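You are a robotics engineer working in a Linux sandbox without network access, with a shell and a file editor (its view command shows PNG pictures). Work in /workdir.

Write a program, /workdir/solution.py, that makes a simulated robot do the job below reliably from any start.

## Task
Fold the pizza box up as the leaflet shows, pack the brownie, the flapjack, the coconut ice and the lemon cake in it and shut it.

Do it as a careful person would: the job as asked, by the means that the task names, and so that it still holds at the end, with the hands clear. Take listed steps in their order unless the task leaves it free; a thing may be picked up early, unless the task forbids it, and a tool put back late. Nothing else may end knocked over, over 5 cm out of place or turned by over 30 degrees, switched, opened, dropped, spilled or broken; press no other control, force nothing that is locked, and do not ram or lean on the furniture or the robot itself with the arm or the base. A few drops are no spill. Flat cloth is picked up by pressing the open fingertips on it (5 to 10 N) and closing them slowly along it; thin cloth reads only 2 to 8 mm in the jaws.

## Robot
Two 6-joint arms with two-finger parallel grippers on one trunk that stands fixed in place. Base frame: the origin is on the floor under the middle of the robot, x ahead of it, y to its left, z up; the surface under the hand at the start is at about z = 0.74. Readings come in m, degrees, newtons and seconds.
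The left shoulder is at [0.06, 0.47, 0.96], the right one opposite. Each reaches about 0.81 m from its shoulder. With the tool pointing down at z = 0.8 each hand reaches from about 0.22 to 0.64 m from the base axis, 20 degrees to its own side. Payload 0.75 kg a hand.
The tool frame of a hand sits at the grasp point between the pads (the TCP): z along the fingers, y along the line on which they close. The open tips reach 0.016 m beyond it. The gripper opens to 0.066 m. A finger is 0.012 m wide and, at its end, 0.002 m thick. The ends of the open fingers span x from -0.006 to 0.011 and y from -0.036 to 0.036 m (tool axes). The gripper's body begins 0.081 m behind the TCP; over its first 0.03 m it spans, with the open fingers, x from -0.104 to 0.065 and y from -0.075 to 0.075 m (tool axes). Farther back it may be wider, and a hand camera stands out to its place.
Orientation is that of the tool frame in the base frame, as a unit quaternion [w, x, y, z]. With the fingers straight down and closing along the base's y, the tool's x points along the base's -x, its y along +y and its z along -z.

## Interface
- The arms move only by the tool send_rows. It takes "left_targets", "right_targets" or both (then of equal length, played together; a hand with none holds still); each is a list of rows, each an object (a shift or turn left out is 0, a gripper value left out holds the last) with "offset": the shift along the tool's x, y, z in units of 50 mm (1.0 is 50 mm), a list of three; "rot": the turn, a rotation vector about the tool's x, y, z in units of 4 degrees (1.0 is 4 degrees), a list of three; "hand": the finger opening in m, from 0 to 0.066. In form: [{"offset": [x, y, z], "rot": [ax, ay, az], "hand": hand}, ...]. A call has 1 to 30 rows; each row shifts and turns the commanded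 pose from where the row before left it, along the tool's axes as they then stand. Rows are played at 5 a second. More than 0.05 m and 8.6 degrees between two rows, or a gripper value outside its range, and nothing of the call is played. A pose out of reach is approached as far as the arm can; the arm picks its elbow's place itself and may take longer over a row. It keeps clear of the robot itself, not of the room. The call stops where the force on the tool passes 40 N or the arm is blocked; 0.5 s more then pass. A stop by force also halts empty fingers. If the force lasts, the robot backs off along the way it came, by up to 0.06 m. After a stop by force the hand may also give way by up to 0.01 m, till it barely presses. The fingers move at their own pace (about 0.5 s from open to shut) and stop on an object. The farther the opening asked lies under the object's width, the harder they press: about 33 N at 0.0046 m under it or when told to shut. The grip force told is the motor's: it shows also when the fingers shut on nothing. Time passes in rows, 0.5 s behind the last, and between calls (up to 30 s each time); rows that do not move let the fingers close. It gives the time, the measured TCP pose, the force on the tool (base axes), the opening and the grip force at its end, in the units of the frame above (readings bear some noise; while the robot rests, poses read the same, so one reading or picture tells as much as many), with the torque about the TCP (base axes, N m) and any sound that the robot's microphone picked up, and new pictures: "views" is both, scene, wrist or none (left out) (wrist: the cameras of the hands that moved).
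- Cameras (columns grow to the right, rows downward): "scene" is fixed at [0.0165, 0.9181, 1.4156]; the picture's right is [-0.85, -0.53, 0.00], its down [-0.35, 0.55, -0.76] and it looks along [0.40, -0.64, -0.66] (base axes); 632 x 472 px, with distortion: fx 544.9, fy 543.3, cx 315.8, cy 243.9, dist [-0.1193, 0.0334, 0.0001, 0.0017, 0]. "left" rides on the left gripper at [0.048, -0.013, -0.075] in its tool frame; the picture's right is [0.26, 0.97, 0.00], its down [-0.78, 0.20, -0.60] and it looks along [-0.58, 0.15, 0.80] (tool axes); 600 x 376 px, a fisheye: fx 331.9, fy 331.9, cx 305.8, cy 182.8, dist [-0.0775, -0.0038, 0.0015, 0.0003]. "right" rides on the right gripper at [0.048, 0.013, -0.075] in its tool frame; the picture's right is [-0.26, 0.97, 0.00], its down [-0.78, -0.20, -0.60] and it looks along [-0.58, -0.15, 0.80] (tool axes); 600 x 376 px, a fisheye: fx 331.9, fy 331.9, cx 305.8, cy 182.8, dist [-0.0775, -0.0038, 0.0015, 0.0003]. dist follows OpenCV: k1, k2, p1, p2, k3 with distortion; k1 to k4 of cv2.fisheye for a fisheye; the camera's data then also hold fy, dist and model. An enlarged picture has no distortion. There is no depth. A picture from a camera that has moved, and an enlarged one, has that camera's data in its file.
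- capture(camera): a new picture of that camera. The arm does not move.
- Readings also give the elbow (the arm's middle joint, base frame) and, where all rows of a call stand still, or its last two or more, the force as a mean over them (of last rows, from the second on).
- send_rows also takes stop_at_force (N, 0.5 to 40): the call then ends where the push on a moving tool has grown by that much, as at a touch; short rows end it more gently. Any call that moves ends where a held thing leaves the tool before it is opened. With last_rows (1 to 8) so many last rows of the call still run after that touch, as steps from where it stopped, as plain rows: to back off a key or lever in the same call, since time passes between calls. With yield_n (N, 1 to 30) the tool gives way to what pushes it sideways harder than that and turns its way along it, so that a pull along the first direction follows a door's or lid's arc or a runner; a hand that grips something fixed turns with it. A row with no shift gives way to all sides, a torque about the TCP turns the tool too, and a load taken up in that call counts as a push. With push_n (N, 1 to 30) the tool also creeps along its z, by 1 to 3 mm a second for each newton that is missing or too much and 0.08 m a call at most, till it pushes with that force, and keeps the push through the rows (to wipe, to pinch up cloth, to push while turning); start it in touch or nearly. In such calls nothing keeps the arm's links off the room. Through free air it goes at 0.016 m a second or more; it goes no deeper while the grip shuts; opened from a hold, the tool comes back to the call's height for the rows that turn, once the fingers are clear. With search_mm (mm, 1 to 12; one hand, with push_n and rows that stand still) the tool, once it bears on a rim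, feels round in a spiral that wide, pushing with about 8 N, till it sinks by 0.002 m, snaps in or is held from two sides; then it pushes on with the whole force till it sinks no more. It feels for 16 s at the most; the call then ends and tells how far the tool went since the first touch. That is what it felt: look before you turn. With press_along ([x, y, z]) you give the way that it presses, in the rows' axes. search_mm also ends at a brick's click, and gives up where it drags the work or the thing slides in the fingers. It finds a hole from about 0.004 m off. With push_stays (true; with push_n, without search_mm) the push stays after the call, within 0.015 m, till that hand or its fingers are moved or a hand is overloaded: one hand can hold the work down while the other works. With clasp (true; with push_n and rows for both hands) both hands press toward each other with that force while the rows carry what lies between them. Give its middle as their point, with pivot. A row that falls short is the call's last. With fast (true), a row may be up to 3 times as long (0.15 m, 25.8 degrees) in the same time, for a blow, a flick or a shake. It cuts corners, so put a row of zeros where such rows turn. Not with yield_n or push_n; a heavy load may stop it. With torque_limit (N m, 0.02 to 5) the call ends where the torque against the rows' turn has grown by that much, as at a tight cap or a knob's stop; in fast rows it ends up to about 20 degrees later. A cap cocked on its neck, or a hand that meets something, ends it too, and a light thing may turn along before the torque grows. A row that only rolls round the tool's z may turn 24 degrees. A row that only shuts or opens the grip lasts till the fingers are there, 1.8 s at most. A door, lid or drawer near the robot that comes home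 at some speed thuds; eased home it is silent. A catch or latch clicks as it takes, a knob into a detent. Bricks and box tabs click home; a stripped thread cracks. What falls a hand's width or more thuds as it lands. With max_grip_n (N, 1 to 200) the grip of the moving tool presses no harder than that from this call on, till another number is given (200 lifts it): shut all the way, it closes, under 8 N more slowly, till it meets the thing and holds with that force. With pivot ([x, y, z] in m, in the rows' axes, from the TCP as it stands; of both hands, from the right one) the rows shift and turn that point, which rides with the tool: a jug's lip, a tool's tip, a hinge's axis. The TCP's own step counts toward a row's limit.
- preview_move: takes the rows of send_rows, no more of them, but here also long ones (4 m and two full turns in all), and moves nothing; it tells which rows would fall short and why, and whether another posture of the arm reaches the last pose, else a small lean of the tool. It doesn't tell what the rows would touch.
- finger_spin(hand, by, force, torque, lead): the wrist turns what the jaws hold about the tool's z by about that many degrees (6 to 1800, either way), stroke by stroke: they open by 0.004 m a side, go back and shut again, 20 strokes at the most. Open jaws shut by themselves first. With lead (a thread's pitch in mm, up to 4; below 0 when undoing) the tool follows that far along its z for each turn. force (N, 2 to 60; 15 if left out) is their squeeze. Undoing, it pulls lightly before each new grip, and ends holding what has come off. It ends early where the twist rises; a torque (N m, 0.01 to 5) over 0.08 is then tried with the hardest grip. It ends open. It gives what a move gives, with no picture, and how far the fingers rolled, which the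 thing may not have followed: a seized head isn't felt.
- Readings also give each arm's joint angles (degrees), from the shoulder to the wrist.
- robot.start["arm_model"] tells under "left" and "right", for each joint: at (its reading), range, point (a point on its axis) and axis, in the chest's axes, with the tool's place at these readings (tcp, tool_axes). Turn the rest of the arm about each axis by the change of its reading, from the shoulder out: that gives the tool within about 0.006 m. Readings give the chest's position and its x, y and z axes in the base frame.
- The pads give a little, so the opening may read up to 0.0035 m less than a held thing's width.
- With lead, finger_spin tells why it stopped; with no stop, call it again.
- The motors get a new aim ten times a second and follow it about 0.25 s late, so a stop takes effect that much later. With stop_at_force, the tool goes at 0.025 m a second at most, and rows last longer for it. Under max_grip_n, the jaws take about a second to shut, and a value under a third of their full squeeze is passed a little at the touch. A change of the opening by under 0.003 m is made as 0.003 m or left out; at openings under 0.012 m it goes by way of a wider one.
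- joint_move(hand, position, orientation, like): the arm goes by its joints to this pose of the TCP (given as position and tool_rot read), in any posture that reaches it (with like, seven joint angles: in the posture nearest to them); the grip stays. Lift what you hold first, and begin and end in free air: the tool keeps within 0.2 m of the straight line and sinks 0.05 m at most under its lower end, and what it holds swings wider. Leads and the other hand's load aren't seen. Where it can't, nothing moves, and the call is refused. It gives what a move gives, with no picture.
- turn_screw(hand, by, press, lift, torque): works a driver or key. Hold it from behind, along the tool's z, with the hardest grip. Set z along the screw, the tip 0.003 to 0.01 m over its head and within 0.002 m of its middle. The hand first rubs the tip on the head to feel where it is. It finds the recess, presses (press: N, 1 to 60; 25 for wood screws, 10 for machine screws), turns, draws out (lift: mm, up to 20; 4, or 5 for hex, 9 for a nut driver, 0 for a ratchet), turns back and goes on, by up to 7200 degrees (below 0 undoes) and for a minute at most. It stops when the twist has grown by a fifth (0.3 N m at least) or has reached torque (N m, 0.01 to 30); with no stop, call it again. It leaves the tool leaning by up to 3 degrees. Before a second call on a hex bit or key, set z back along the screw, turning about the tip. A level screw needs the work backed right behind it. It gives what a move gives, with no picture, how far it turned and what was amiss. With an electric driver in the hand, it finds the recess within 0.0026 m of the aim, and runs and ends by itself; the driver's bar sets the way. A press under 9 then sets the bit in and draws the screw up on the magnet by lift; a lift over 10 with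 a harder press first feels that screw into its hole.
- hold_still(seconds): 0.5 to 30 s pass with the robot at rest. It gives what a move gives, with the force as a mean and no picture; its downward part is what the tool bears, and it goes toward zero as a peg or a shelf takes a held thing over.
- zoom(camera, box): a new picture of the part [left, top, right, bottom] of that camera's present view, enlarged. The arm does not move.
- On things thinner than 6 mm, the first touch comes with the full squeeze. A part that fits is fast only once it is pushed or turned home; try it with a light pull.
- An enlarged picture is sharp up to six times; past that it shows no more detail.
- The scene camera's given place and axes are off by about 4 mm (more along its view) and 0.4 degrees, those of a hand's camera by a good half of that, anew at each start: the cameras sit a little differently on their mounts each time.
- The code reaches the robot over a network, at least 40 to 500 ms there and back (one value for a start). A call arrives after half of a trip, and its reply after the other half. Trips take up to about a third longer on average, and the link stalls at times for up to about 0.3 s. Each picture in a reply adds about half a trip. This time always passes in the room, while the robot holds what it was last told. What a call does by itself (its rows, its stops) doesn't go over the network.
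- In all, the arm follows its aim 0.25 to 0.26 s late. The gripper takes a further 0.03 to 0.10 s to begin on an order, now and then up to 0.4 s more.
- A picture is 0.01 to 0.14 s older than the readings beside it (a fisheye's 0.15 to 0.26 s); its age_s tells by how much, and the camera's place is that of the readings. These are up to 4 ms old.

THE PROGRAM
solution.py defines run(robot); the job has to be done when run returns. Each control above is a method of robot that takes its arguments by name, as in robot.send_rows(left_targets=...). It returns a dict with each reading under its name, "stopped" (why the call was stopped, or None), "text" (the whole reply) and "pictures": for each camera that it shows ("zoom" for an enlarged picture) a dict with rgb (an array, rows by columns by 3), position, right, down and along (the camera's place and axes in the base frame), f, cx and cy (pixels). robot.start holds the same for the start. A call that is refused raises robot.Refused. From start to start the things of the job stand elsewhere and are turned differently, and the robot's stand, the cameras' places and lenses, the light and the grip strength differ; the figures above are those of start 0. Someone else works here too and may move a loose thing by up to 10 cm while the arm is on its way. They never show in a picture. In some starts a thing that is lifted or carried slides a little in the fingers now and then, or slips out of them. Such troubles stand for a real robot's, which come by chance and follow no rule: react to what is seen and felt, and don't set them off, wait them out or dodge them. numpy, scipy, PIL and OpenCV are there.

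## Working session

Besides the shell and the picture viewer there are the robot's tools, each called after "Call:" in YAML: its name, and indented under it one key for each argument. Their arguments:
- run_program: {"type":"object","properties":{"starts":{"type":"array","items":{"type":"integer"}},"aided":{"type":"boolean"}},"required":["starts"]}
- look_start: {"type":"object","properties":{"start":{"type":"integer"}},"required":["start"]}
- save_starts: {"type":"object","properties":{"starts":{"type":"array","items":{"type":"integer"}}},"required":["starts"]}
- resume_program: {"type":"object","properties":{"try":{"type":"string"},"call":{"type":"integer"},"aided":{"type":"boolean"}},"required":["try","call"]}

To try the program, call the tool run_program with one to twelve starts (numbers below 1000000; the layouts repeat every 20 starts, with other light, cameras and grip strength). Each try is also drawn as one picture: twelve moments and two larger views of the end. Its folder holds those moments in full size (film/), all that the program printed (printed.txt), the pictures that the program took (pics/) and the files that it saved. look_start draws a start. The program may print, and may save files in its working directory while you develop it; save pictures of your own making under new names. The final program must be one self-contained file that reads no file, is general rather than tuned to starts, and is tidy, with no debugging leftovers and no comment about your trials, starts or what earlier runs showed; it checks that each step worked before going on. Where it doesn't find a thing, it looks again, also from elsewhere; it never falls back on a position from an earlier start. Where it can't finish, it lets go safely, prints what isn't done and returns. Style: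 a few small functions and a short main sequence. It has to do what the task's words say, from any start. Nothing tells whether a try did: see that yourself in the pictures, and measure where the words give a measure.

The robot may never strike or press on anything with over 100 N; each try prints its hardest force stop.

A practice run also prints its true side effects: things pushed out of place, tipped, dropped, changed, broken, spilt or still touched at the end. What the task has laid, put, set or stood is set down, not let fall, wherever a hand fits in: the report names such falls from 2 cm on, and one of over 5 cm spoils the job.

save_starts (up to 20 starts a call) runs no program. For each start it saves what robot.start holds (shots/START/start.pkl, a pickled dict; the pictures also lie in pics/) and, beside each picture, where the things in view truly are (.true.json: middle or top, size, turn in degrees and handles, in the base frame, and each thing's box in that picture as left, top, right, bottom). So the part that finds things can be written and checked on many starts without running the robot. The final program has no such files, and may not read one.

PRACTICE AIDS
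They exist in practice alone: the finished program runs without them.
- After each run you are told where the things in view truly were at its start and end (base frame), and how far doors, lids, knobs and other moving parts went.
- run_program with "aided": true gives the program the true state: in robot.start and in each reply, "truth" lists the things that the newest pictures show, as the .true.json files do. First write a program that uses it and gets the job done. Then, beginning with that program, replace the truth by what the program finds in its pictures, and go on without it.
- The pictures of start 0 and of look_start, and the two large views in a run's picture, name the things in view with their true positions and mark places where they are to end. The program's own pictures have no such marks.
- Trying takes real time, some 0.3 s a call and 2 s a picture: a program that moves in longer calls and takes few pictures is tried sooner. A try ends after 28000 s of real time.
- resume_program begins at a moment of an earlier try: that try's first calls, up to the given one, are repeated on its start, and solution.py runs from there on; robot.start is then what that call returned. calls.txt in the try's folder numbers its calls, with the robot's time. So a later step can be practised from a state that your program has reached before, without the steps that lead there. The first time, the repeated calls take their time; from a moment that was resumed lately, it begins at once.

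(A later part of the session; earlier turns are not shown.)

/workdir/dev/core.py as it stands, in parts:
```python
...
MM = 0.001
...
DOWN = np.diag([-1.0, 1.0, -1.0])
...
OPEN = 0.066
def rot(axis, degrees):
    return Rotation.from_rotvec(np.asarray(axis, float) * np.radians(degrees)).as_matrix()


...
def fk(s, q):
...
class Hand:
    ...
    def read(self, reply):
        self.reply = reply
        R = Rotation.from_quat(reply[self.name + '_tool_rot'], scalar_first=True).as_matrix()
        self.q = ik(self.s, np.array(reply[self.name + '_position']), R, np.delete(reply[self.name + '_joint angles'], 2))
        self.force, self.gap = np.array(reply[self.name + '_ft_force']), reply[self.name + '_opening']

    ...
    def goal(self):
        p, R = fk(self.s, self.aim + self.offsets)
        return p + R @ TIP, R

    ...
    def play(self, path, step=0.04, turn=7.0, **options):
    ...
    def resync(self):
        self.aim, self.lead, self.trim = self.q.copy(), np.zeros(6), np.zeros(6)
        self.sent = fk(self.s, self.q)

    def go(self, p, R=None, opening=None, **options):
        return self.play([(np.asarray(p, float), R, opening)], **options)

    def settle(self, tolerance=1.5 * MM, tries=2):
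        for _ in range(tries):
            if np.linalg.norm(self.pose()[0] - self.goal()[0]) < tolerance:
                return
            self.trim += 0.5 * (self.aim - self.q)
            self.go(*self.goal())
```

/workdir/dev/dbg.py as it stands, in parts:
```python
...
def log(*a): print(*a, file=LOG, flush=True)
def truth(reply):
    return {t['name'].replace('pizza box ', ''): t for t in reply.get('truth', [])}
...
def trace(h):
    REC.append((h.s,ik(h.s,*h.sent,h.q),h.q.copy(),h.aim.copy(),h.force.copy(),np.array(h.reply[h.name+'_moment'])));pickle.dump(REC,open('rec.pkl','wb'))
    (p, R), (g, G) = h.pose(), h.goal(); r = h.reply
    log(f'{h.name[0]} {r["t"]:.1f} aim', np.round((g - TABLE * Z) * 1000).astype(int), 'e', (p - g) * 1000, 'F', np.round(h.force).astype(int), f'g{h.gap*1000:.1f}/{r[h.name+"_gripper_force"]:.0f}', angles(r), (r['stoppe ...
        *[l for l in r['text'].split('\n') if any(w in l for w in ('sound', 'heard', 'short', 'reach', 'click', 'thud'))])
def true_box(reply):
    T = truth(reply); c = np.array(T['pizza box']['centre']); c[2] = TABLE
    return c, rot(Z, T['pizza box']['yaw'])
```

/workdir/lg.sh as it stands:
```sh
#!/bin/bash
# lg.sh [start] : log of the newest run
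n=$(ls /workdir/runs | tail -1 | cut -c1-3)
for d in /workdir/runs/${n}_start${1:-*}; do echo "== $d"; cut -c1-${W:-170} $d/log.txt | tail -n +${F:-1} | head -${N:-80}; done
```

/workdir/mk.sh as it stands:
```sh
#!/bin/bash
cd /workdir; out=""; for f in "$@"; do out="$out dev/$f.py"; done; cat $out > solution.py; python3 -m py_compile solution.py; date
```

View /workdir/tmp/a.png

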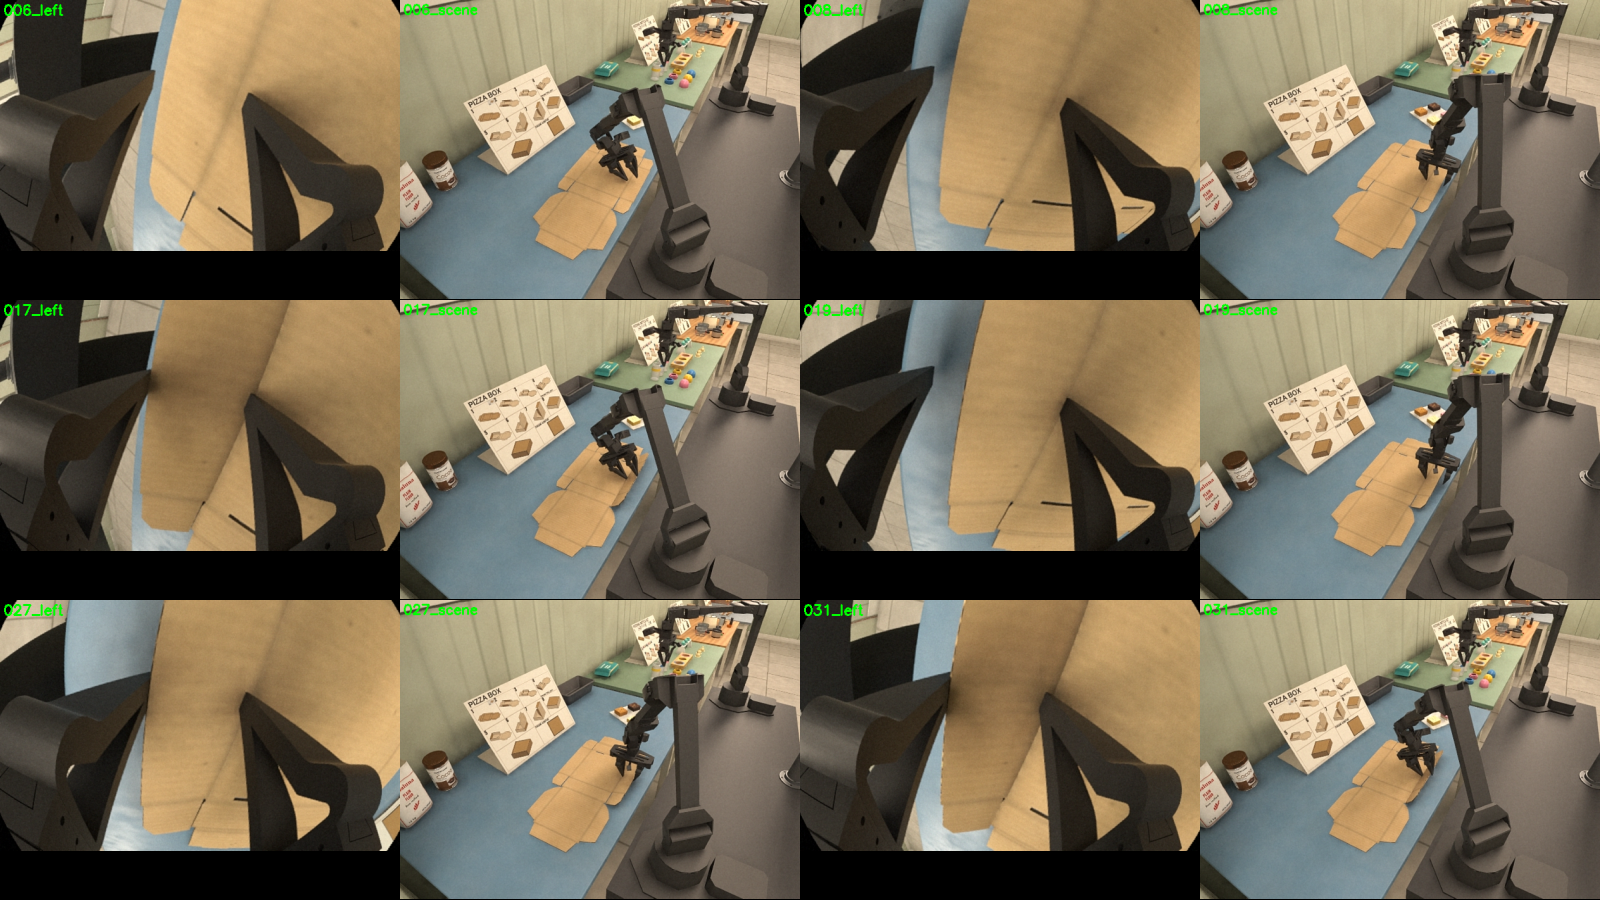

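```bash
cd /workdir
cat > dev/e1.py <<'EOF'
def run(robot):
    L=Hand(robot,'left');L.offsets=np.array([1,.3,-.2,-2.8,-.2,-.4])
    L.reply=robot.start
    def frame(u,v,ang):
        c,B=true_box(L.reply);E=B@rot(Z,ang)
        return c+B@np.array([u,v,0])*MM,E
    def pose(F,lean,gap,d,z,flip=-90):
        O,E=F
        R=E@rot(Y,lean)@rot(Z,flip)@DOWN;y=E@rot(Y,lean)@X
        return O+E@np.array([d,0,z+2*max(0,np.sin(np.radians(lean)))])*MM-y*gap*MM/2,R
    w=51.5
    ang=lambda:truth(L.reply)['left side']['now']
    for d,z,grip,l0 in ((12,-3,20,-3),(12,-4,30,-3)):
        F=frame(-86.5,0,0)
        log('---',d,z,grip)
        L.go(*pose(F,l0,66,d-3,40),opening=OPEN,max_grip_n=200)
        L.go(*pose(F,l0,66,d-3,5))
        L.go(*pose(F,l0,66,d-1,z))
        L.go(*pose(F,l0,w+d-4,d-4,z),opening=0.044,max_grip_n=grip)
        L.play([pose(F,lean,50,2,z-1)+(None,) for lean in (5,13,21,29,37,45)],turn=8.1,views='wrist')
        L.go(*pose(F,45,50,2,8))
        L.go(*pose(F,45,66,8,8),opening=OPEN)
        if ang()>10: break
        L.go(*pose(F,0,66,d,40))
    for k in range(3):
        log('--- stage')
        F=frame(-86.5,0,0);g=w*np.cos(np.radians(ang()+10))
        L.go(*pose(F,-10,66,8,25))
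        L.go(*pose(F,-10,g+14,6,25),opening=(g+14)*MM)
        L.go(*pose(F,-10,g+14,5,-2))
        L.go(*pose(F,-10,g,2,-2),opening=(g-8)*MM,max_grip_n=20)
        g=L.gap*1000
        L.go(*pose(F,-10,g,2,-2),opening=0,max_grip_n=20)
        g=L.gap*1000
        if g<20: break
        for lean in (10,30,45): L.go(*pose(F,lean,g,2,-2))
        if L.gap<0.02: break
        L.go(*pose(F,45,g,2,8))
        L.go(*pose(F,45,66,8,8),opening=OPEN)
    for top in (0,20,45):
        log('--- top',top)
        F=frame(-86.5,0,0)
        L.go(*pose(F,top,4,2,2),opening=0,views='wrist')
        L.go(*pose(F,top,66,4,8),opening=OPEN)
        L.go(*pose(F,0,66,6,8))
        F=frame(-86.5,0,0)
        L.play([pose(F,0,g,4,0)+(g*MM,) for g in (66,56,46,36,26,16)])
    L.go(*pose(F,0,66,6,8),opening=OPEN)
    L.go(*pose(F,0,66,10,70),views='both')
EOF
./mk.sh core dbg e1
```

```text
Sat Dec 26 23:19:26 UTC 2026
```

Call:
run_program:
  starts: [18]
  aided: true

```text
start 18: the program ran to its end; ended at 62 s after 47 calls; force stops 5, the hardest at 47 N; side effects: none; picture: runs/013_start18/film.png
truly, at the start (base frame, m): pizza box middle [0.392, 0.191, 0.741], turned 3.0 degrees; brownie middle [0.499, -0.299, 0.759], turned -117.0 degrees; pizza box inside top [0.392, 0.192, 0.743], turned 3.0 degrees; flapjack middle [0.537, -0.222, 0.759], turned -115.0 degrees; coconut ice middle [0.409, -0.255, 0.759], turned -113.0 degrees; lemon cake middle [0.448, -0.178, 0.759], turned -116.0 degrees; pizza box left front ear middle [0.285, 0.068, 0.741], turned to -0.0 degrees (shut 90.0, open 0.0); square cake slab middle [0.473, -0.238, 0.744], turned -116.0 degrees; pizza box front wall middle [0.397, 0.074, 0.741], turned to -0.0 degrees (shut 90.0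, open 0.0); pizza box wall top middle [0.398, 0.045, 0.741], turned to -0.0 degrees (shut 90.0, open 0.0); pizza box left side middle [0.28, 0.186, 0.741], turned to 0.0 degrees (shut 90.0, open 0.0); pizza box inner wall middle [0.399, 0.016, 0.741], turned to 0.0 degrees (shut 90.0, open 0.0); pizza box right front ear middle [0.509, 0.078, 0.741], turned to -0.0 degrees (shut 90.0, open 0.0); pizza box left back ear middle [0.275, 0.302, 0.741], turned to 0.0 degrees (shut 90.0, open 0.0); pizza box right side middle [0.504, 0.196, 0.741], turned to 0.0 degrees (shut 90.0, open 0.0); pizza box back wall middle [0.386, 0.308, 0.741], turned to -0.0 degrees (shut 90.0, open 0.0)
truly, at the end (base frame, m): pizza box middle [0.39, 0.178, 0.742], turned 0.0 degrees; brownie middle [0.499, -0.299, 0.759], turned -117.0 degrees; pizza box inside top [0.39, 0.179, 0.743], turned 0.0 degrees; flapjack middle [0.537, -0.222, 0.759], turned -115.0 degrees; coconut ice middle [0.409, -0.255, 0.759], turned -113.0 degrees; lemon cake middle [0.448, -0.178, 0.759], turned -116.0 degrees; pizza box left side middle [0.293, 0.177, 0.765], turned to 67.2 degrees (shut 90.0, open 0.0); pizza box left front ear middle [0.294, 0.059, 0.765], turned to 0.3 degrees (shut 90.0, open 0.0); pizza box left back ear middle [0.293, 0.294, 0.765], turned to 0.1 degrees (shut 90.0, open 0.0); pizza box front wall middle [0.39, 0.06, 0.741], turned to 0.0 degrees (shut 90.0, open 0.0); pizza box back wall middle [0.389, 0.295, 0.742], turned to -0.0 degrees (shut 90.0, open 0.0); pizza box wall top middle [0.391, 0.031, 0.742], turned to 0.1 degrees (shut 90.0, open 0.0); pizza box inner wall middle [0.391, 0.003, 0.742], turned to 0.1 degrees (shut 90.0, open 0.0); pizza box right side middle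 [0.502, 0.178, 0.742], turned to 0.7 degrees (shut 90.0, open 0.0); pizza box left lid wing middle [0.286, 0.41, 0.742], turned to 1.4 degrees (shut 90.0, open 0.0); pizza box right front ear middle [0.502, 0.061, 0.742], turned to 0.3 degrees (shut 90.0, open 0.0)
truly, parts that move: pizza box left front ear turns from 90 (shut) to 0 (open) degrees: -0 at the start, -0 to 0.3 on the way, 0.3 at the end; pizza box front wall turns from 90 (shut) to 0 (open) degrees: -0 at the start, -0 to 0.4 on the way, 0 at the end; pizza box wall top turns from 90 (shut) to 0 (open) degrees: -0 at the start, -0.1 to 0.1 on the way, 0.1 at the end; pizza box left side turns from 90 (shut) to 0 (open) degrees: 0 at the start, 0 to 128 on the way, 67.2 at the end; pizza box inner wall turns from 90 (shut) to 0 (open) degrees: 0 at the start, 0 to 0.1 on the way, 0.1 at the end; pizza box right front ear turns from 90 (shut) to 0 (open) degrees: -0 at the start, -0 to 0.3 on the way, 0.3 at the end; pizza box left back ear turns from 90 (shut) to 0 (open) degrees: 0 at the start, 0 to 0.1 on the way, 0.1 at the end; pizza box right side turns from 90 (shut) to 0 (open) degrees: 0 at the start, 0 to 1.4 on the way, 0.7 at the end
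```

```bash
cd /workdir && ./lg.sh
```

```text
== /workdir/runs/013_start18
--- 12 -3 20
l 3.2 aim [282 185  38] e [ 0.7 -0.9 -0.2] F [ 1 -1  0] g66.1/0  box 392,191,0 y3 
l 4.0 aim [282 185   3] e [ 0.6 -0.6  0.6] F [ 0 -1  1] g66.1/0  box 392,191,0 y3 
l 4.8 aim [284 185  -5] e [-1.3 -0.3  6.4] F [-6  7 22] g66.1/0  box 392,191,0 y3 
l 6.1 aim [284 185  -5] e [-2.2 -2.1  6.2] F [-7  6 20] g52.2/15  box 392,190,0 y3 
l 7.9 aim [290 186  15] e [-1.1 -4.4  4.3] F [-1  2  5] g43.4/0 L=2 box 394,187,0 y3 
l 8.7 aim [290 186  27] e [-1.3 -2.7 -0.1] F [ 3 -1 -2] g44.1/0 L=2 box 394,187,0 y3 
l 9.5 aim [290 186  33] e [-2.2 -2.3 -1.2] F [ 1 -2 -2] g66.1/0 L=2 box 394,187,0 y3 
l 11.7 aim [285 185  40] e [ 0.7 -0.7  1.1] F [ 2 -2 -2] g66.1/0 L=2 box 394,187,0 y3 
--- 12 -4 30
l 12.5 aim [284 181  38] e [ 0.2 -1.   1.1] F [ 2 -2 -1] g66.1/0 L=2 box 394,187,0 y3 
l 13.2 aim [284 181   3] e [-1.3  0.6  1.4] F [0 0 1] g66.1/0 L=2 box 394,187,0 y3 
l 14.1 aim [286 181  -6] e [-3.8  1.2  7.3] F [-10  10  25] g66.1/0 L=2 box 394,187,0 y3 
l 15.4 aim [286 181  -6] e [-0.8 -3.   7.2] F [-5  5 17] g48.3/10 L=3 box 397,184,0 y3 
l 17.7 aim [292 182  14] e [ 1.4 -2.8  7.4] F [-1  2 12] g46.5/6 L=52 box 397,184,0 y3 
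l 18.5 aim [292 182  27] e [-0.2 -0.5 -0.2] F [ 3 -2 -2] g44.4/0 L=23 box 398,185,0 y3 
l 19.3 aim [292 182  33] e [-2.7  0.9 -1.1] F [ 1 -1 -1] g66.1/0 L=23 box 398,185,0 y3 
--- stage
l 21.5 aim [287 179  19] e [-1.1 -1.3  0.5] F [ 2 -2 -2] g66.1/0 L=23 box 398,185,0 y3 
l 22.8 aim [289 179  20] e [-1.4 -0.9  0.9] F [ 1  0 -1] g57.0/0 L=23 box 398,185,0 y3 
l 23.6 aim [288 179  -7] e [ 0.2 -2.7 12.5] F [-9  7 36] g57.4/1 L=23 box 398,185,0 y3 
l 24.2 aim [292 179  -6] e [-4.7 -3.1 11.6] F [1 0 3] g57.0/0 L=23 box 398,185,0 y3 stopped in row 1 (left hand): the force on the tool passed its limit at 44 N (the read
l 25.5 aim [286 179  -7] e [-3.4 -4.  11.1] F [0 1 4] g37.8/0 L=18 box 394,184,0 y3 stopped in row 1 (left hand): the force on the tool passed its limit at 43 N (the read
l 26.7 aim [295 180   2] e [-4.8 -7.2  8.7] F [-9  5 22] g38.5/1 L=32 box 401,182,0 y3 
l 27.9 aim [297 180   8] e [-2.4 -6.9 10.1] F [-5  5 22] g38.5/0 L=52 box 402,182,0 y3 
l 29.1 aim [300 180  13] e [-0.2 -6.7  9.5] F [-1  1 17] g40.3/6 L=66 box 402,182,0 y3 
l 29.9 aim [300 180  23] e [ 0.1 -4.3  0.7] F [ 2 -2  1] g39.2/3 L=66 box 402,184,0 y3 
l 30.7 aim [296 180  33] e [-1.6 -0.  -3.7] F [ 4 -2 -2] g66.1/0 L=32 box 404,185,0 y3 
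--- stage
l 33.1 aim [293 179  19] e [-0.6  0.6 -1.5] F [ 2 -2 -1] g66.1/0 L=32 box 404,185,0 y3 
l 33.9 aim [298 179  20] e [-2.2  1.  -1. ] F [ 0  1 -1] g52.2/0 L=32 box 404,185,0 y3 
l 35.1 aim [297 179  -7] e [ 0.   0.4 11.6] F [-1  2  6] g52.2/0 L=32 box 404,185,0 y3 stopped in row 1 (left hand): the force on the tool passed its limit at 47 N (the r
l 36.2 aim [301 180  -5] e [-5.5 -0.8  9.9] F [0 2 3] g47.3/0 L=32 box 404,185,0 y3 stopped in row 1 (left hand): the force on the tool passed its limit at 47 N (the read
l 37.3 aim [296 179  -6] e [ 3.  -3.  11.9] F [1 0 6] g27.3/8 L=37 box 405,184,0 y3 stopped in row 1 (left hand): the force on the tool passed its limit at 40 N (the read
l 38.5 aim [306 180   1] e [ 5.9 -2.6  2.7] F [ 2  1 10] g3.8/5 L=92 box 399,184,0 y3 
l 39.7 aim [308 180   6] e [ 0.5 -0.7 -2.2] F [-1  2  5] g2.4/26 L=114 box 394,185,1 y2 
l 40.9 aim [310 180   9] e [-1.5 -1.1 -1.6] F [-4  3  9] g2.4/27 L=127 R=1 box 394,185,3 y3 tilt1 
--- top 0
l 42.9 aim [308 180   2] e [-1.  -1.3  2.2] F [ 0 -1  9] g2.1/26 L=90 R=1 box 392,186,0 y3 
l 44.2 aim [279 179   8] e [-2.5  3.3 -3.5] F [ 2 -3 -1] g65.8/0 L=65 R=1 box 394,187,0 y3 
l 45.0 aim [281 179   8] e [-4.6  4.  -3.5] F [-1  1  0] g65.8/0 L=65 R=1 box 394,187,0 y3 
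l 46.8 aim [304 182   0] e [-5.5 -1.   2.8] F [-5  5 18] g15.0/0 L=71 R=1 box 390,184,0 y2 
--- top 20
l 48.0 aim [304 181   3] e [-0.2  0.1 -0.1] F [-2  3  8] g2.1/26 L=107 R=1 box 389,184,0 y2 
l 49.4 aim [277 180  20] e [-3.2  2.  -3.9] F [ 3 -2 -2] g65.8/0 L=65 R=1 box 390,182,0 y1 
l 50.6 aim [277 180   8] e [-2.5  2.  -3.3] F [ 2 -2 -1] g65.8/0 L=65 R=1 box 390,182,0 y1 
l 52.5 aim [300 180   0] e [-4.6 -1.1  3. ] F [-6  3 16] g15.0/0 L=71 R=1 box 387,180,0 y1 
--- top 45
l 54.5 aim [301 179   5] e [-0.2  0.5 -1.2] F [-2  2  7] g2.4/26 L=128 R=1 box 386,179,0 y1 
l 55.9 aim [281 178  33] e [-4.3 -0.2 -5.2] F [ 2 -1 -2] g65.5/0 L=68 R=1 box 384,179,5 y1 tilt3 
l 57.9 aim [274 178   8] e [-3.   2.1 -2.6] F [ 2 -2 -1] g65.5/0 L=67 R=1 B=-1 lw=1 box 388,180,1 y1 
l 59.7 aim [298 178   0] e [-5.1 -1.2  3. ] F [-6  5 18] g17.8/0 L=68 R=1 lw=1 box 386,177,0 y1 
l 61.0 aim [275 178   8] e [-3.5  2.4 -2.5] F [ 2 -2 -2] g65.5/0 L=67 R=1 lw=1 box 390,178,1 y0 
l 62.0 aim [279 178  70] e [-4.2  2.  -3.8] F [ 0  0 -2] g65.5/0 L=67 R=1 lw=1 box 390,178,1 y0 
```

```bash
cd /workdir
python3 - <<'EOF'
s=open('/workdir/dev/e1.py').read()
s=s[:s.index("    for d,z,grip")]+'''
    F=frame(-86.5,0,0);d=44
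    L.go(*pose(F,0,66,d,70),opening=OPEN,max_grip_n=200);L.settle()
    L.go(*pose(F,0,66,d,10))
    L.go(*pose(F,0,66,d,-2))
    for lean,g in ((10,62),(20,58),(30,54),(40,50),(45,44),(45,36),(45,28),(45,22),(45,16),(45,12)):
        L.go(*pose(F,lean,g,d,-2-lean/15),opening=g*MM,**({'views':'wrist'} if g in(28,12) else {}))
    L.go(*pose(F,45,12,d,6))
    L.go(*pose(F,45,12,d,12))
    L.go(*pose(F,45,12,d,6))
    L.go(*pose(F,45,66,d,0),opening=OPEN)
    L.go(*pose(F,0,66,d,0),opening=OPEN)
    L.go(*pose(F,0,66,d,70),opening=OPEN,views='both')
    robot.hold_still(seconds=20);L.go(*L.goal())
'''
open('/workdir/dev/e2.py','w').write(s)
EOF
./mk.sh core dbg e2; tail -2 runs/013_start18/calls.txt | cut -c1-200
```

```text
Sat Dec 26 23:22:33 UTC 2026
46 61.0 s send_rows
47 62.0 s send_rows
```

Call:
resume_program:
  try: "013_start18"
  call: 47
  aided: true

```text
start 18: the program ran to its end; ended at 106 s after 23 calls; force stops 5, the hardest at 47 N; side effects: none; picture: runs/014_start18/film.png
truly, at the start (base frame, m): pizza box middle [0.392, 0.191, 0.741], turned 3.0 degrees; brownie middle [0.499, -0.299, 0.759], turned -117.0 degrees; pizza box inside top [0.392, 0.192, 0.743], turned 3.0 degrees; flapjack middle [0.537, -0.222, 0.759], turned -115.0 degrees; coconut ice middle [0.409, -0.255, 0.759], turned -113.0 degrees; lemon cake middle [0.448, -0.178, 0.759], turned -116.0 degrees; pizza box left front ear middle [0.285, 0.068, 0.741], turned to -0.0 degrees (shut 90.0, open 0.0); square cake slab middle [0.473, -0.238, 0.744], turned -116.0 degrees; pizza box front wall middle [0.397, 0.074, 0.741], turned to -0.0 degrees (shut 90.0, open 0.0); pizza box wall top middle [0.398, 0.045, 0.741], turned to -0.0 degrees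 (shut 90.0, open 0.0); pizza box left side middle [0.28, 0.186, 0.741], turned to 0.0 degrees (shut 90.0, open 0.0); pizza box inner wall middle [0.399, 0.016, 0.741], turned to 0.0 degrees (shut 90.0, open 0.0); pizza box right front ear middle [0.509, 0.078, 0.741], turned to -0.0 degrees (shut 90.0, open 0.0); pizza box left back ear middle [0.275, 0.302, 0.741], turned to 0.0 degrees (shut 90.0, open 0.0); pizza box right side middle [0.504, 0.196, 0.741], turned to 0.0 degrees (shut 90.0, open 0.0); pizza box back wall middle [0.386, 0.308, 0.741], turned to -0.0 degrees (shut 90.0, open 0.0)
truly, at the end (base frame, m): pizza box middle [0.427, 0.172, 0.741], turned -1.0 degrees; brownie middle [0.499, -0.299, 0.759], turned -117.0 degrees; pizza box inside top [0.427, 0.173, 0.743], turned -1.0 degrees; flapjack middle [0.537, -0.222, 0.759], turned -115.0 degrees; coconut ice middle [0.409, -0.255, 0.759], turned -113.0 degrees; lemon cake middle [0.448, -0.178, 0.759], turned -116.0 degrees; pizza box left side middle [0.331, 0.174, 0.766], turned to 69.4 degrees (shut 90.0, open 0.0); pizza box left front ear middle [0.329, 0.056, 0.765], turned to 0.3 degrees (shut 90.0, open 0.0); pizza box left back ear middle [0.334, 0.29, 0.765], turned to 0.1 degrees (shut 90.0, open 0.0); pizza box front wall middle [0.424, 0.054, 0.742], turned to 0.2 degrees (shut 90.0, open 0.0); pizza box back wall middle [0.429, 0.289, 0.741], turned to -0.0 degrees (shut 90.0, open 0.0); pizza box wall top middle [0.424, 0.026, 0.742], turned to 0.0 degrees (shut 90.0, open 0.0); pizza box inner wall middle [0.423, -0.003, 0.742], turned to 0.1 degrees (shut 90.0, open 0.0); pizza box right side middle [0.539, 0.169, 0.742], turned to 0.7 degrees (shut 90.0, open 0.0); pizza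 box left lid wing middle [0.33, 0.406, 0.742], turned to 1.3 degrees (shut 90.0, open 0.0); pizza box right front ear middle [0.536, 0.052, 0.742], turned to 0.2 degrees (shut 90.0, open 0.0)
truly, parts that move: pizza box left front ear turns from 90 (shut) to 0 (open) degrees: -0 at the start, -0 to 0.3 on the way, 0.3 at the end; pizza box front wall turns from 90 (shut) to 0 (open) degrees: -0 at the start, -0 to 0.4 on the way, 0.2 at the end; pizza box wall top turns from 90 (shut) to 0 (open) degrees: -0 at the start, -0.1 to 0.1 on the way, 0 at the end; pizza box left side turns from 90 (shut) to 0 (open) degrees: 0 at the start, 0 to 128 on the way, 69.4 at the end; pizza box inner wall turns from 90 (shut) to 0 (open) degrees: 0 at the start, 0 to 0.1 on the way, 0.1 at the end; pizza box right front ear turns from 90 (shut) to 0 (open) degrees: -0 at the start, -0 to 0.3 on the way, 0.2 at the end; pizza box left back ear turns from 90 (shut) to 0 (open) degrees: 0 at the start, 0 to 0.1 on the way, 0.1 at the end; pizza box right side turns from 90 (shut) to 0 (open) degrees: 0 at the start, 0 to 1.4 on the way, 0.7 at the end
```

```bash
cd /workdir && ./lg.sh
```

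```text
== /workdir/runs/014_start18
l 63.1 aim [314 178  70] e [ 2.8 -1.4  5. ] F [-2  1  0] g65.5/0 L=67 R=1 box 390,178,1 y0 
l 63.9 aim [314 178  70] e [ 3.3 -2.7  4.5] F [-1  1  0] g65.5/0 L=67 R=1 box 390,178,1 y0 
l 64.7 aim [314 178  70] e [ 4.3 -2.   3.3] F [-1  1  0] g65.5/0 L=67 R=1 box 390,178,1 y0 
l 65.7 aim [314 178  10] e [0.7 0.5 4.1] F [0 0 1] g65.5/0 L=52 R=1 lw=1 box 413,170,1 y-3 
l 66.6 aim [314 178  -2] e [0.6 1.5 4.9] F [-2  3  9] g65.1/0 L=52 R=1 lw=1 box 413,170,0 y-3 
l 67.5 aim [317 178   3] e [ 1.7 -0.6  5.4] F [-4  5 10] g61.2/0 L=53 R=1 lw=1 box 414,168,0 y-3 
l 68.5 aim [320 178   7] e [ 1.7 -0.9  5.7] F [-4  4  9] g57.4/0 L=60 R=1 box 414,167,0 y-3 
l 69.5 aim [324 178  11] e [ 0.8 -1.5  6.2] F [-3  4  8] g52.8/0 L=72 R=1 box 414,167,0 y-3 
l 70.5 aim [328 178  13] e [ 0.1 -2.5  6.6] F [-6  5 10] g48.6/0 L=84 R=1 box 415,167,0 y-3 
l 71.8 aim [332 178  12] e [-2.2 -5.4  7.1] F [-7  5 10] g43.0/0 L=88 R=1 box 419,166,0 y-2 
l 72.6 aim [335 178   9] e [-3.1 -6.3  7. ] F [-7  4 10] g33.9/0 L=98 R=1 box 419,166,0 y-2 
l 73.9 aim [338 178   6] e [-3.7 -6.5  7.3] F [-7  2 10] g27.6/0 L=105 R=1 box 421,166,0 y-2 
l 75.2 aim [340 178   4] e [-2.7 -6.6  7. ] F [-6  2  9] g21.0/0 L=113 R=1 box 422,166,0 y-2 
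l 76.5 aim [342 178   2] e [-1.9 -7.   7. ] F [-7  2  9] g15.0/0 L=120 R=1 box 423,166,0 y-2 
l 77.8 aim [343 178   1] e [-2.5 -7.1  7.2] F [-7  3 11] g11.5/0 L=124 R=1 box 424,166,0 y-2 
l 78.8 aim [343 178  12] e [-1.3 -3.5 -0.4] F [ 4 -3 -2] g12.6/4 L=117 R=1 box 429,169,1 y-1 tilt1 
l 79.7 aim [343 178  18] e [-0.9 -3.3 -1.8] F [ 4 -3 -3] g11.9/2 L=117 R=1 box 429,170,4 y-1 tilt2 
l 80.5 aim [343 178  12] e [-1.  -2.9 -0.3] F [-2  2  2] g12.3/2 L=118 R=1 box 429,171,1 y-1 tilt1 
l 81.8 aim [324 178  25] e [ 4.7 -3.8  2.4] F [ 5 -2  2] g65.8/0 L=70 R=1 box 427,171,0 y-1 
l 83.8 aim [314 178   0] e [ 2.9 -2.4  3.1] F [ 2 -2  0] g66.1/0 L=69 R=1 lw=1 box 427,172,0 y-1 
l 84.8 aim [314 178  70] e [ 2.3 -0.4  1.7] F [0 0 0] g66.1/0 L=69 R=1 lw=1 box 427,172,0 y-1 
l 106.2 aim [314 178  70] e [ 3.2 -4.2  5.9] F [ 0 -1 -2] g66.1/0 L=69 R=1 lw=1 box 427,172,0 y-1 
```

```bash
cd /workdir && cat >> dev/dbg.py <<'EOF'
def reset(h):
    p,R=fk(h.s,h.q)
    r=h.robot.joint_move(hand=h.name,position=list(p),orientation=list(Rotation.from_matrix(R).as_quat(scalar_first=True)),like=list(np.insert(h.q,2,0)))
    h.resync();h.read(r);trace(h)
EOF
python3 - <<'EOF'
s=open('/workdir/dev/e1.py').read()
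s=s[:s.index("    for d,z,grip")]+'''
    reset(L)
    F=frame(-86.5,0,0);d=36
    L.go(*pose(F,0,66,d,70),opening=OPEN,max_grip_n=200);L.settle()
    L.go(*pose(F,0,66,d,10));d=40
    L.go(*pose(F,0,66,d,-3))
    for lean,g in ((15,60),(30,54),(45,44),(45,36),(45,28),(45,22),(45,16),(45,12)):
        L.go(*pose(F,lean,g,d,-3-lean/15),opening=g*MM,**({'views':'wrist'} if g in(12,) else {}))
    L.go(*pose(F,45,40,d,-3),opening=.04)
    L.go(*pose(F,20,66,d,-3),opening=OPEN)
    L.go(*pose(F,0,66,d,-3),opening=OPEN)
    for lean,g in ((15,60),(30,54),(45,44),(45,28),(45,16),(45,12)):
        L.go(*pose(F,lean,g,d,-3-lean/15),opening=g*MM)
    robot.hold_still(seconds=30);L.go(*L.goal())
    L.go(*pose(F,45,40,d,-3),opening=.04)
    L.go(*pose(F,20,66,d,-3),opening=OPEN)
    L.go(*pose(F,0,66,d,-3),opening=OPEN)
    L.go(*pose(F,0,66,d,70),opening=OPEN)
    robot.hold_still(seconds=30);L.go(*L.goal())
'''
open('/workdir/dev/e2.py','w').write(s)
EOF
./mk.sh core dbg e2
```

```text
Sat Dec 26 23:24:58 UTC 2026
```

Call:
resume_program:
  try: "013_start18"
  call: 47
  aided: true

```text
start 18: the program ran to its end; ended at 156 s after 31 calls; force stops 0; side effects: none; picture: runs/015_start18/film.png
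truly, at the start (base frame, m): pizza box middle [0.392, 0.191, 0.741], turned 3.0 degrees; brownie middle [0.499, -0.299, 0.759], turned -117.0 degrees; pizza box inside top [0.392, 0.192, 0.743], turned 3.0 degrees; flapjack middle [0.537, -0.222, 0.759], turned -115.0 degrees; coconut ice middle [0.409, -0.255, 0.759], turned -113.0 degrees; lemon cake middle [0.448, -0.178, 0.759], turned -116.0 degrees; pizza box left front ear middle [0.285, 0.068, 0.741], turned to -0.0 degrees (shut 90.0, open 0.0); square cake slab middle [0.473, -0.238, 0.744], turned -116.0 degrees; pizza box front wall middle [0.397, 0.074, 0.741], turned to -0.0 degrees (shut 90.0, open 0.0); pizza box wall top middle [0.398, 0.045, 0.741], turned to -0.0 degrees (shut 90.0, open 0.0); pizza box left side middle [0.28, 0.186, 0.741], turned to 0.0 degrees (shut 90.0, open 0.0); pizza box inner wall middle [0.399, 0.016, 0.741], turned to 0.0 degrees (shut 90.0, open 0.0); pizza box right front ear middle [0.509, 0.078, 0.741], turned to -0.0 degrees (shut 90.0, open 0.0); pizza box left back ear middle [0.275, 0.302, 0.741], turned to 0.0 degrees (shut 90.0, open 0.0); pizza box right side middle [0.504, 0.196, 0.741], turned to 0.0 degrees (shut 90.0, open 0.0); pizza box back wall middle [0.386, 0.308, 0.741], turned to -0.0 degrees (shut 90.0, open 0.0)
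truly, at the end (base frame, m): pizza box middle [0.409, 0.171, 0.741], turned -1.0 degrees; brownie middle [0.499, -0.299, 0.759], turned -117.0 degrees; pizza box inside top [0.409, 0.173, 0.743], turned -1.0 degrees; flapjack middle [0.537, -0.222, 0.759], turned -115.0 degrees; coconut ice middle [0.409, -0.255, 0.759], turned -113.0 degrees; lemon cake middle [0.448, -0.178, 0.759], turned -116.0 degrees; pizza box left side middle [0.319, 0.172, 0.767], turned to 82.6 degrees (shut 90.0, open 0.0); pizza box left front ear middle [0.318, 0.055, 0.767], turned to -0.2 degrees (shut 90.0, open 0.0); pizza box left back ear middle [0.32, 0.289, 0.767], turned to -0.2 degrees (shut 90.0, open 0.0); pizza box front wall middle [0.408, 0.054, 0.742], turned to 0.3 degrees (shut 90.0, open 0.0); pizza box back wall middle [0.41, 0.289, 0.742], turned to 0.0 degrees (shut 90.0, open 0.0); pizza box wall top middle [0.407, 0.025, 0.742], turned to 0.0 degrees (shut 90.0, open 0.0); pizza box inner wall middle [0.407, -0.003, 0.742], turned to 0.1 degrees (shut 90.0, open 0.0); pizza box right side middle [0.521, 0.17, 0.742], turned to 0.6 degrees (shut 90.0, open 0.0); pizza box left lid wing middle [0.309, 0.405, 0.742], turned to 1.3 degrees (shut 90.0, open 0.0); pizza box right front ear middle [0.52, 0.053, 0.742], turned to 0.3 degrees (shut 90.0, open 0.0)
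truly, parts that move: pizza box left front ear turns from 90 (shut) to 0 (open) degrees: -0 at the start, -7.4 to 0.3 on the way, -0.2 at the end; pizza box front wall turns from 90 (shut) to 0 (open) degrees: -0 at the start, -0 to 0.5 on the way, 0.3 at the end; pizza box wall top turns from 90 (shut) to 0 (open) degrees: -0 at the start, -0 to 0.1 on the way, 0 at the end; pizza box left side turns from 90 (shut) to 0 (open) degrees: 0 at the start, 0 to 138.4 on the way, 82.6 at the end; pizza box inner wall turns from 90 (shut) to 0 (open) degrees: 0 at the start, 0 to 0.1 on the way, 0.1 at the end; pizza box right front ear turns from 90 (shut) to 0 (open) degrees: -0 at the start, -0 to 0.4 on the way, 0.3 at the end; pizza box left back ear turns from 90 (shut) to 0 (open) degrees: 0 at the start, -7.3 to 0.1 on the way, -0.2 at the end; pizza box right side turns from 90 (shut) to 0 (open) degrees: 0 at the start, 0 to 0.7 on the way, 0.6 at the end
```

```bash
cd /workdir && ./lg.sh
```

```text
== /workdir/runs/015_start18
l 62.9 aim [274 180  66] e [-0.5  0.4 -1.7] F [ 0 -1  1] g65.5/0 L=67 R=1 lw=1 box 390,178,1 y0 
l 63.7 aim [306 178  70] e [-4.   6.8 -9. ] F [-2  2  0] g65.5/0 L=67 R=1 lw=1 box 390,178,1 y0 
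l 64.5 aim [307 178  70] e [-2.4  5.2 -7.4] F [-1  2  0] g65.5/0 L=67 R=1 lw=1 box 390,178,1 y0 
l 65.3 aim [307 178  70] e [ 0.3  2.6 -5.6] F [ 0  0 -1] g65.5/0 L=67 R=1 box 390,178,1 y0 
l 66.4 aim [307 178  10] e [-0.2  1.5  2. ] F [0 0 1] g65.5/0 L=67 R=1 box 390,178,1 y0 
l 67.2 aim [310 178  -3] e [-0.2 -1.6  6.1] F [-4  5 13] g64.8/0 L=67 R=1 box 392,175,0 y1 
l 68.4 aim [315 178   4] e [-0.1 -1.9  6.2] F [-5  6 16] g58.4/0 L=75 R=1 box 392,174,0 y1 
l 69.6 aim [320 178   9] e [-0.6 -2.2  6.9] F [-4  5 13] g52.5/0 L=93 R=1 box 392,174,0 y1 
l 70.8 aim [328 178  11] e [-3.6 -2.9  7.7] F [-8  5 14] g42.3/0 L=109 R=1 box 393,174,0 y1 
l 72.1 aim [331 178   8] e [-4.7 -3.9  7.9] F [-8  4 13] g34.7/0 L=117 R=1 box 394,174,0 y1 
l 73.3 aim [334 178   5] e [-4.4 -4.3  7.8] F [-9  4 15] g26.6/0 L=125 R=1 box 396,173,0 y1 
l 74.7 aim [336 178   3] e [-5.6 -4.3  7.8] F [-8  4 14] g20.6/0 L=131 R=1 lf=-1 lb=-1 box 396,173,0 y1 
l 76.0 aim [338 178   1] e [-5.7 -5.2  8.2] F [-8  4 14] g15.7/0 L=136 R=1 lf=-3 lb=-3 box 400,172,0 y1 
l 76.8 aim [339 178   0] e [-5.6 -6.1  9.9] F [-8  4 16] g12.6/8 L=138 R=1 lf=-5 lb=-5 box 402,171,0 y0 
l 78.1 aim [329 178  13] e [ 2.1 -7.2  5. ] F [ 4 -3  5] g39.5/0 L=108 R=1 lf=-1 lb=-1 box 404,171,0 y0 
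l 79.5 aim [312 178   9] e [ 3.2 -5.7  5.4] F [ 3 -4  3] g65.5/0 L=77 R=1 lf=-1 lb=-1 box 405,172,0 y0 
l 80.7 aim [310 178  -3] e [ 3.  -5.9  5.9] F [ 2 -3  5] g65.5/0 L=77 R=1 lf=-1 lb=-1 lw=1 box 405,173,0 y0 
l 81.9 aim [315 178   4] e [-0.4 -4.5  6.4] F [-5  3 12] g59.2/0 L=77 R=1 lf=-1 lb=-1 box 403,173,0 y0 
l 83.1 aim [320 178   9] e [-1.1 -4.8  6.9] F [-5  3 12] g52.8/0 L=80 R=1 lf=-1 lb=-1 box 402,173,0 y0 
l 84.2 aim [328 178  11] e [-4.2 -5.1  7.5] F [-8  4 14] g41.6/0 L=100 R=1 lf=-1 lb=-1 box 403,172,0 y0 
l 85.5 aim [334 178   5] e [-3.7 -4.6  7.8] F [-7  3 13] g26.2/0 L=119 R=1 lf=-1 lb=-1 box 403,172,0 y0 
l 86.8 aim [338 178   1] e [-5.3 -4.4  8.2] F [-9  5 14] g15.4/0 L=131 R=1 lf=-1 lb=-1 box 404,172,0 y0 
l 88.2 aim [339 178   0] e [-5.9 -4.9  8.9] F [-8  4 15] g11.5/6 L=138 R=1 lf=-3 lb=-3 box 404,172,0 y0 
l 119.5 aim [339 178   0] e [-3.3 -5.6  8.5] F [-5  2 15] g11.5/6 L=138 R=1 lf=-7 lb=-7 box 406,171,0 y0 
l 120.8 aim [329 178  13] e [ 1.1 -4.6  5.3] F [ 4 -2  5] g39.5/0 L=105 R=1 box 406,172,0 y0 
l 122.2 aim [312 178   9] e [ 4.4 -5.8  5.3] F [ 4 -3  3] g65.5/0 L=83 R=1 box 409,171,0 y0 
l 123.4 aim [310 178  -3] e [ 4.3 -6.1  6.1] F [ 1 -1  4] g65.5/0 L=83 R=1 lw=1 box 409,171,0 y0 
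l 124.4 aim [310 178  70] e [ 0.4 -0.3  0.4] F [ 0 -1 -1] g65.5/0 L=83 R=1 lw=1 box 409,171,0 y-1 
l 155.7 aim [310 178  70] e [ 1.9 -3.6  5.2] F [ 1 -1 -1] g65.5/0 L=83 R=1 lw=1 box 409,171,0 y-1 
```

```bash
cd /workdir
cat tmp/maps.py | head -30; python3 - <<'EOF'
import cv2,numpy as np
ims=[cv2.imread(f'/workdir/tmp/m{k}.png') for k in (0,6,12,18)];print([i.shape for i in ims])
EOF
```

```text
import sys;sys.path.insert(0,'tmp')
from viz import *
import pickle
ims=[]
S=330
for s in range(20):
    d=pickle.load(open(f'shots/{s}/start.pkl','rb'));p=d['pictures']['scene']
    xs=np.arange(0.85,-0.05,-1/S);ys=np.arange(0.85,-0.55,-1/S)
    Y,X=np.meshgrid(ys,xs);P=np.stack([X,Y,np.full_like(X,0.741)],-1)
    px=project(p,P).astype('f4');im=cv2.remap(p['rgb'],px[...,0],px[...,1],cv2.INTER_LINEAR)[:,:,::-1].copy()
    f=lambda x,y:(int((0.85-y)*S),int((0.85-x)*S))
    for y in (0.47,-0.47): cv2.circle(im,f(0.06,y),int(0.6*S),(0,255,255),1);cv2.circle(im,f(0.06,y),int(0.74*S),(0,128,255),1) if y<0 else 0
    for x in (0.2,0.4,0.6): cv2.line(im,f(x,0.85),f(x,0.8),(0,0,255))
    cv2.line(im,f(0.17,0.85),f(0.17,-0.55),(0,0,255));cv2.line(im,f(0,0),f(0.85,0),(0,0,255))
    cv2.putText(im,str(s),(5,25),0,.8,(0,0,255),2);ims.append(im)
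sheet(ims,4)
[(944, 1896, 3), (944, 1896, 3), (708, 1896, 3), (944, 1896, 3)]
```

View /workdir/tmp/m12.png

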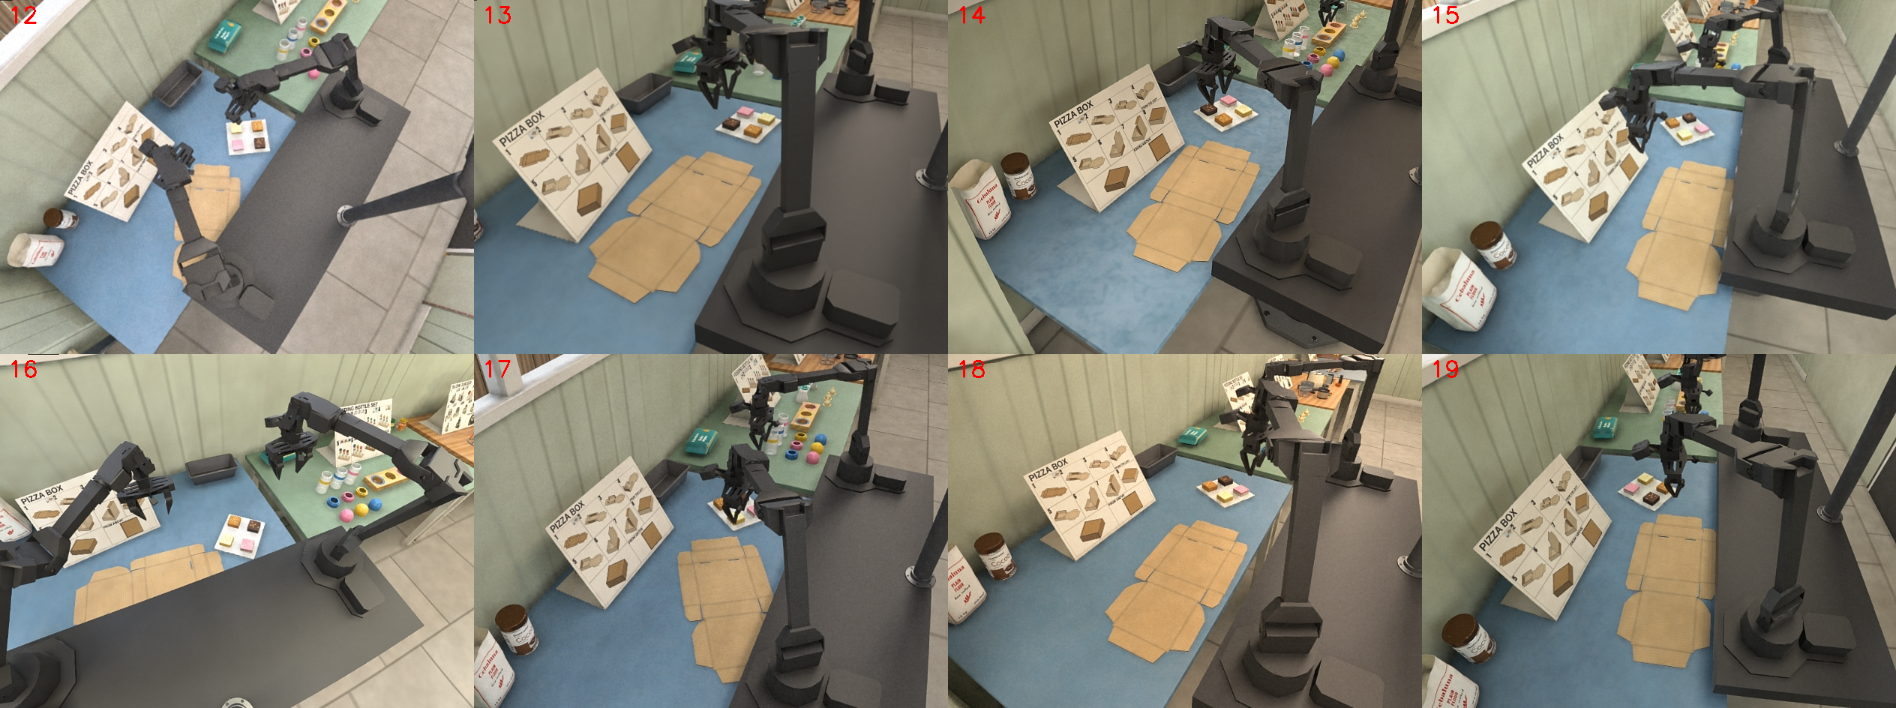

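```bash
cd /workdir && python3 tmp/maps.py
```

```text
(no output)
```

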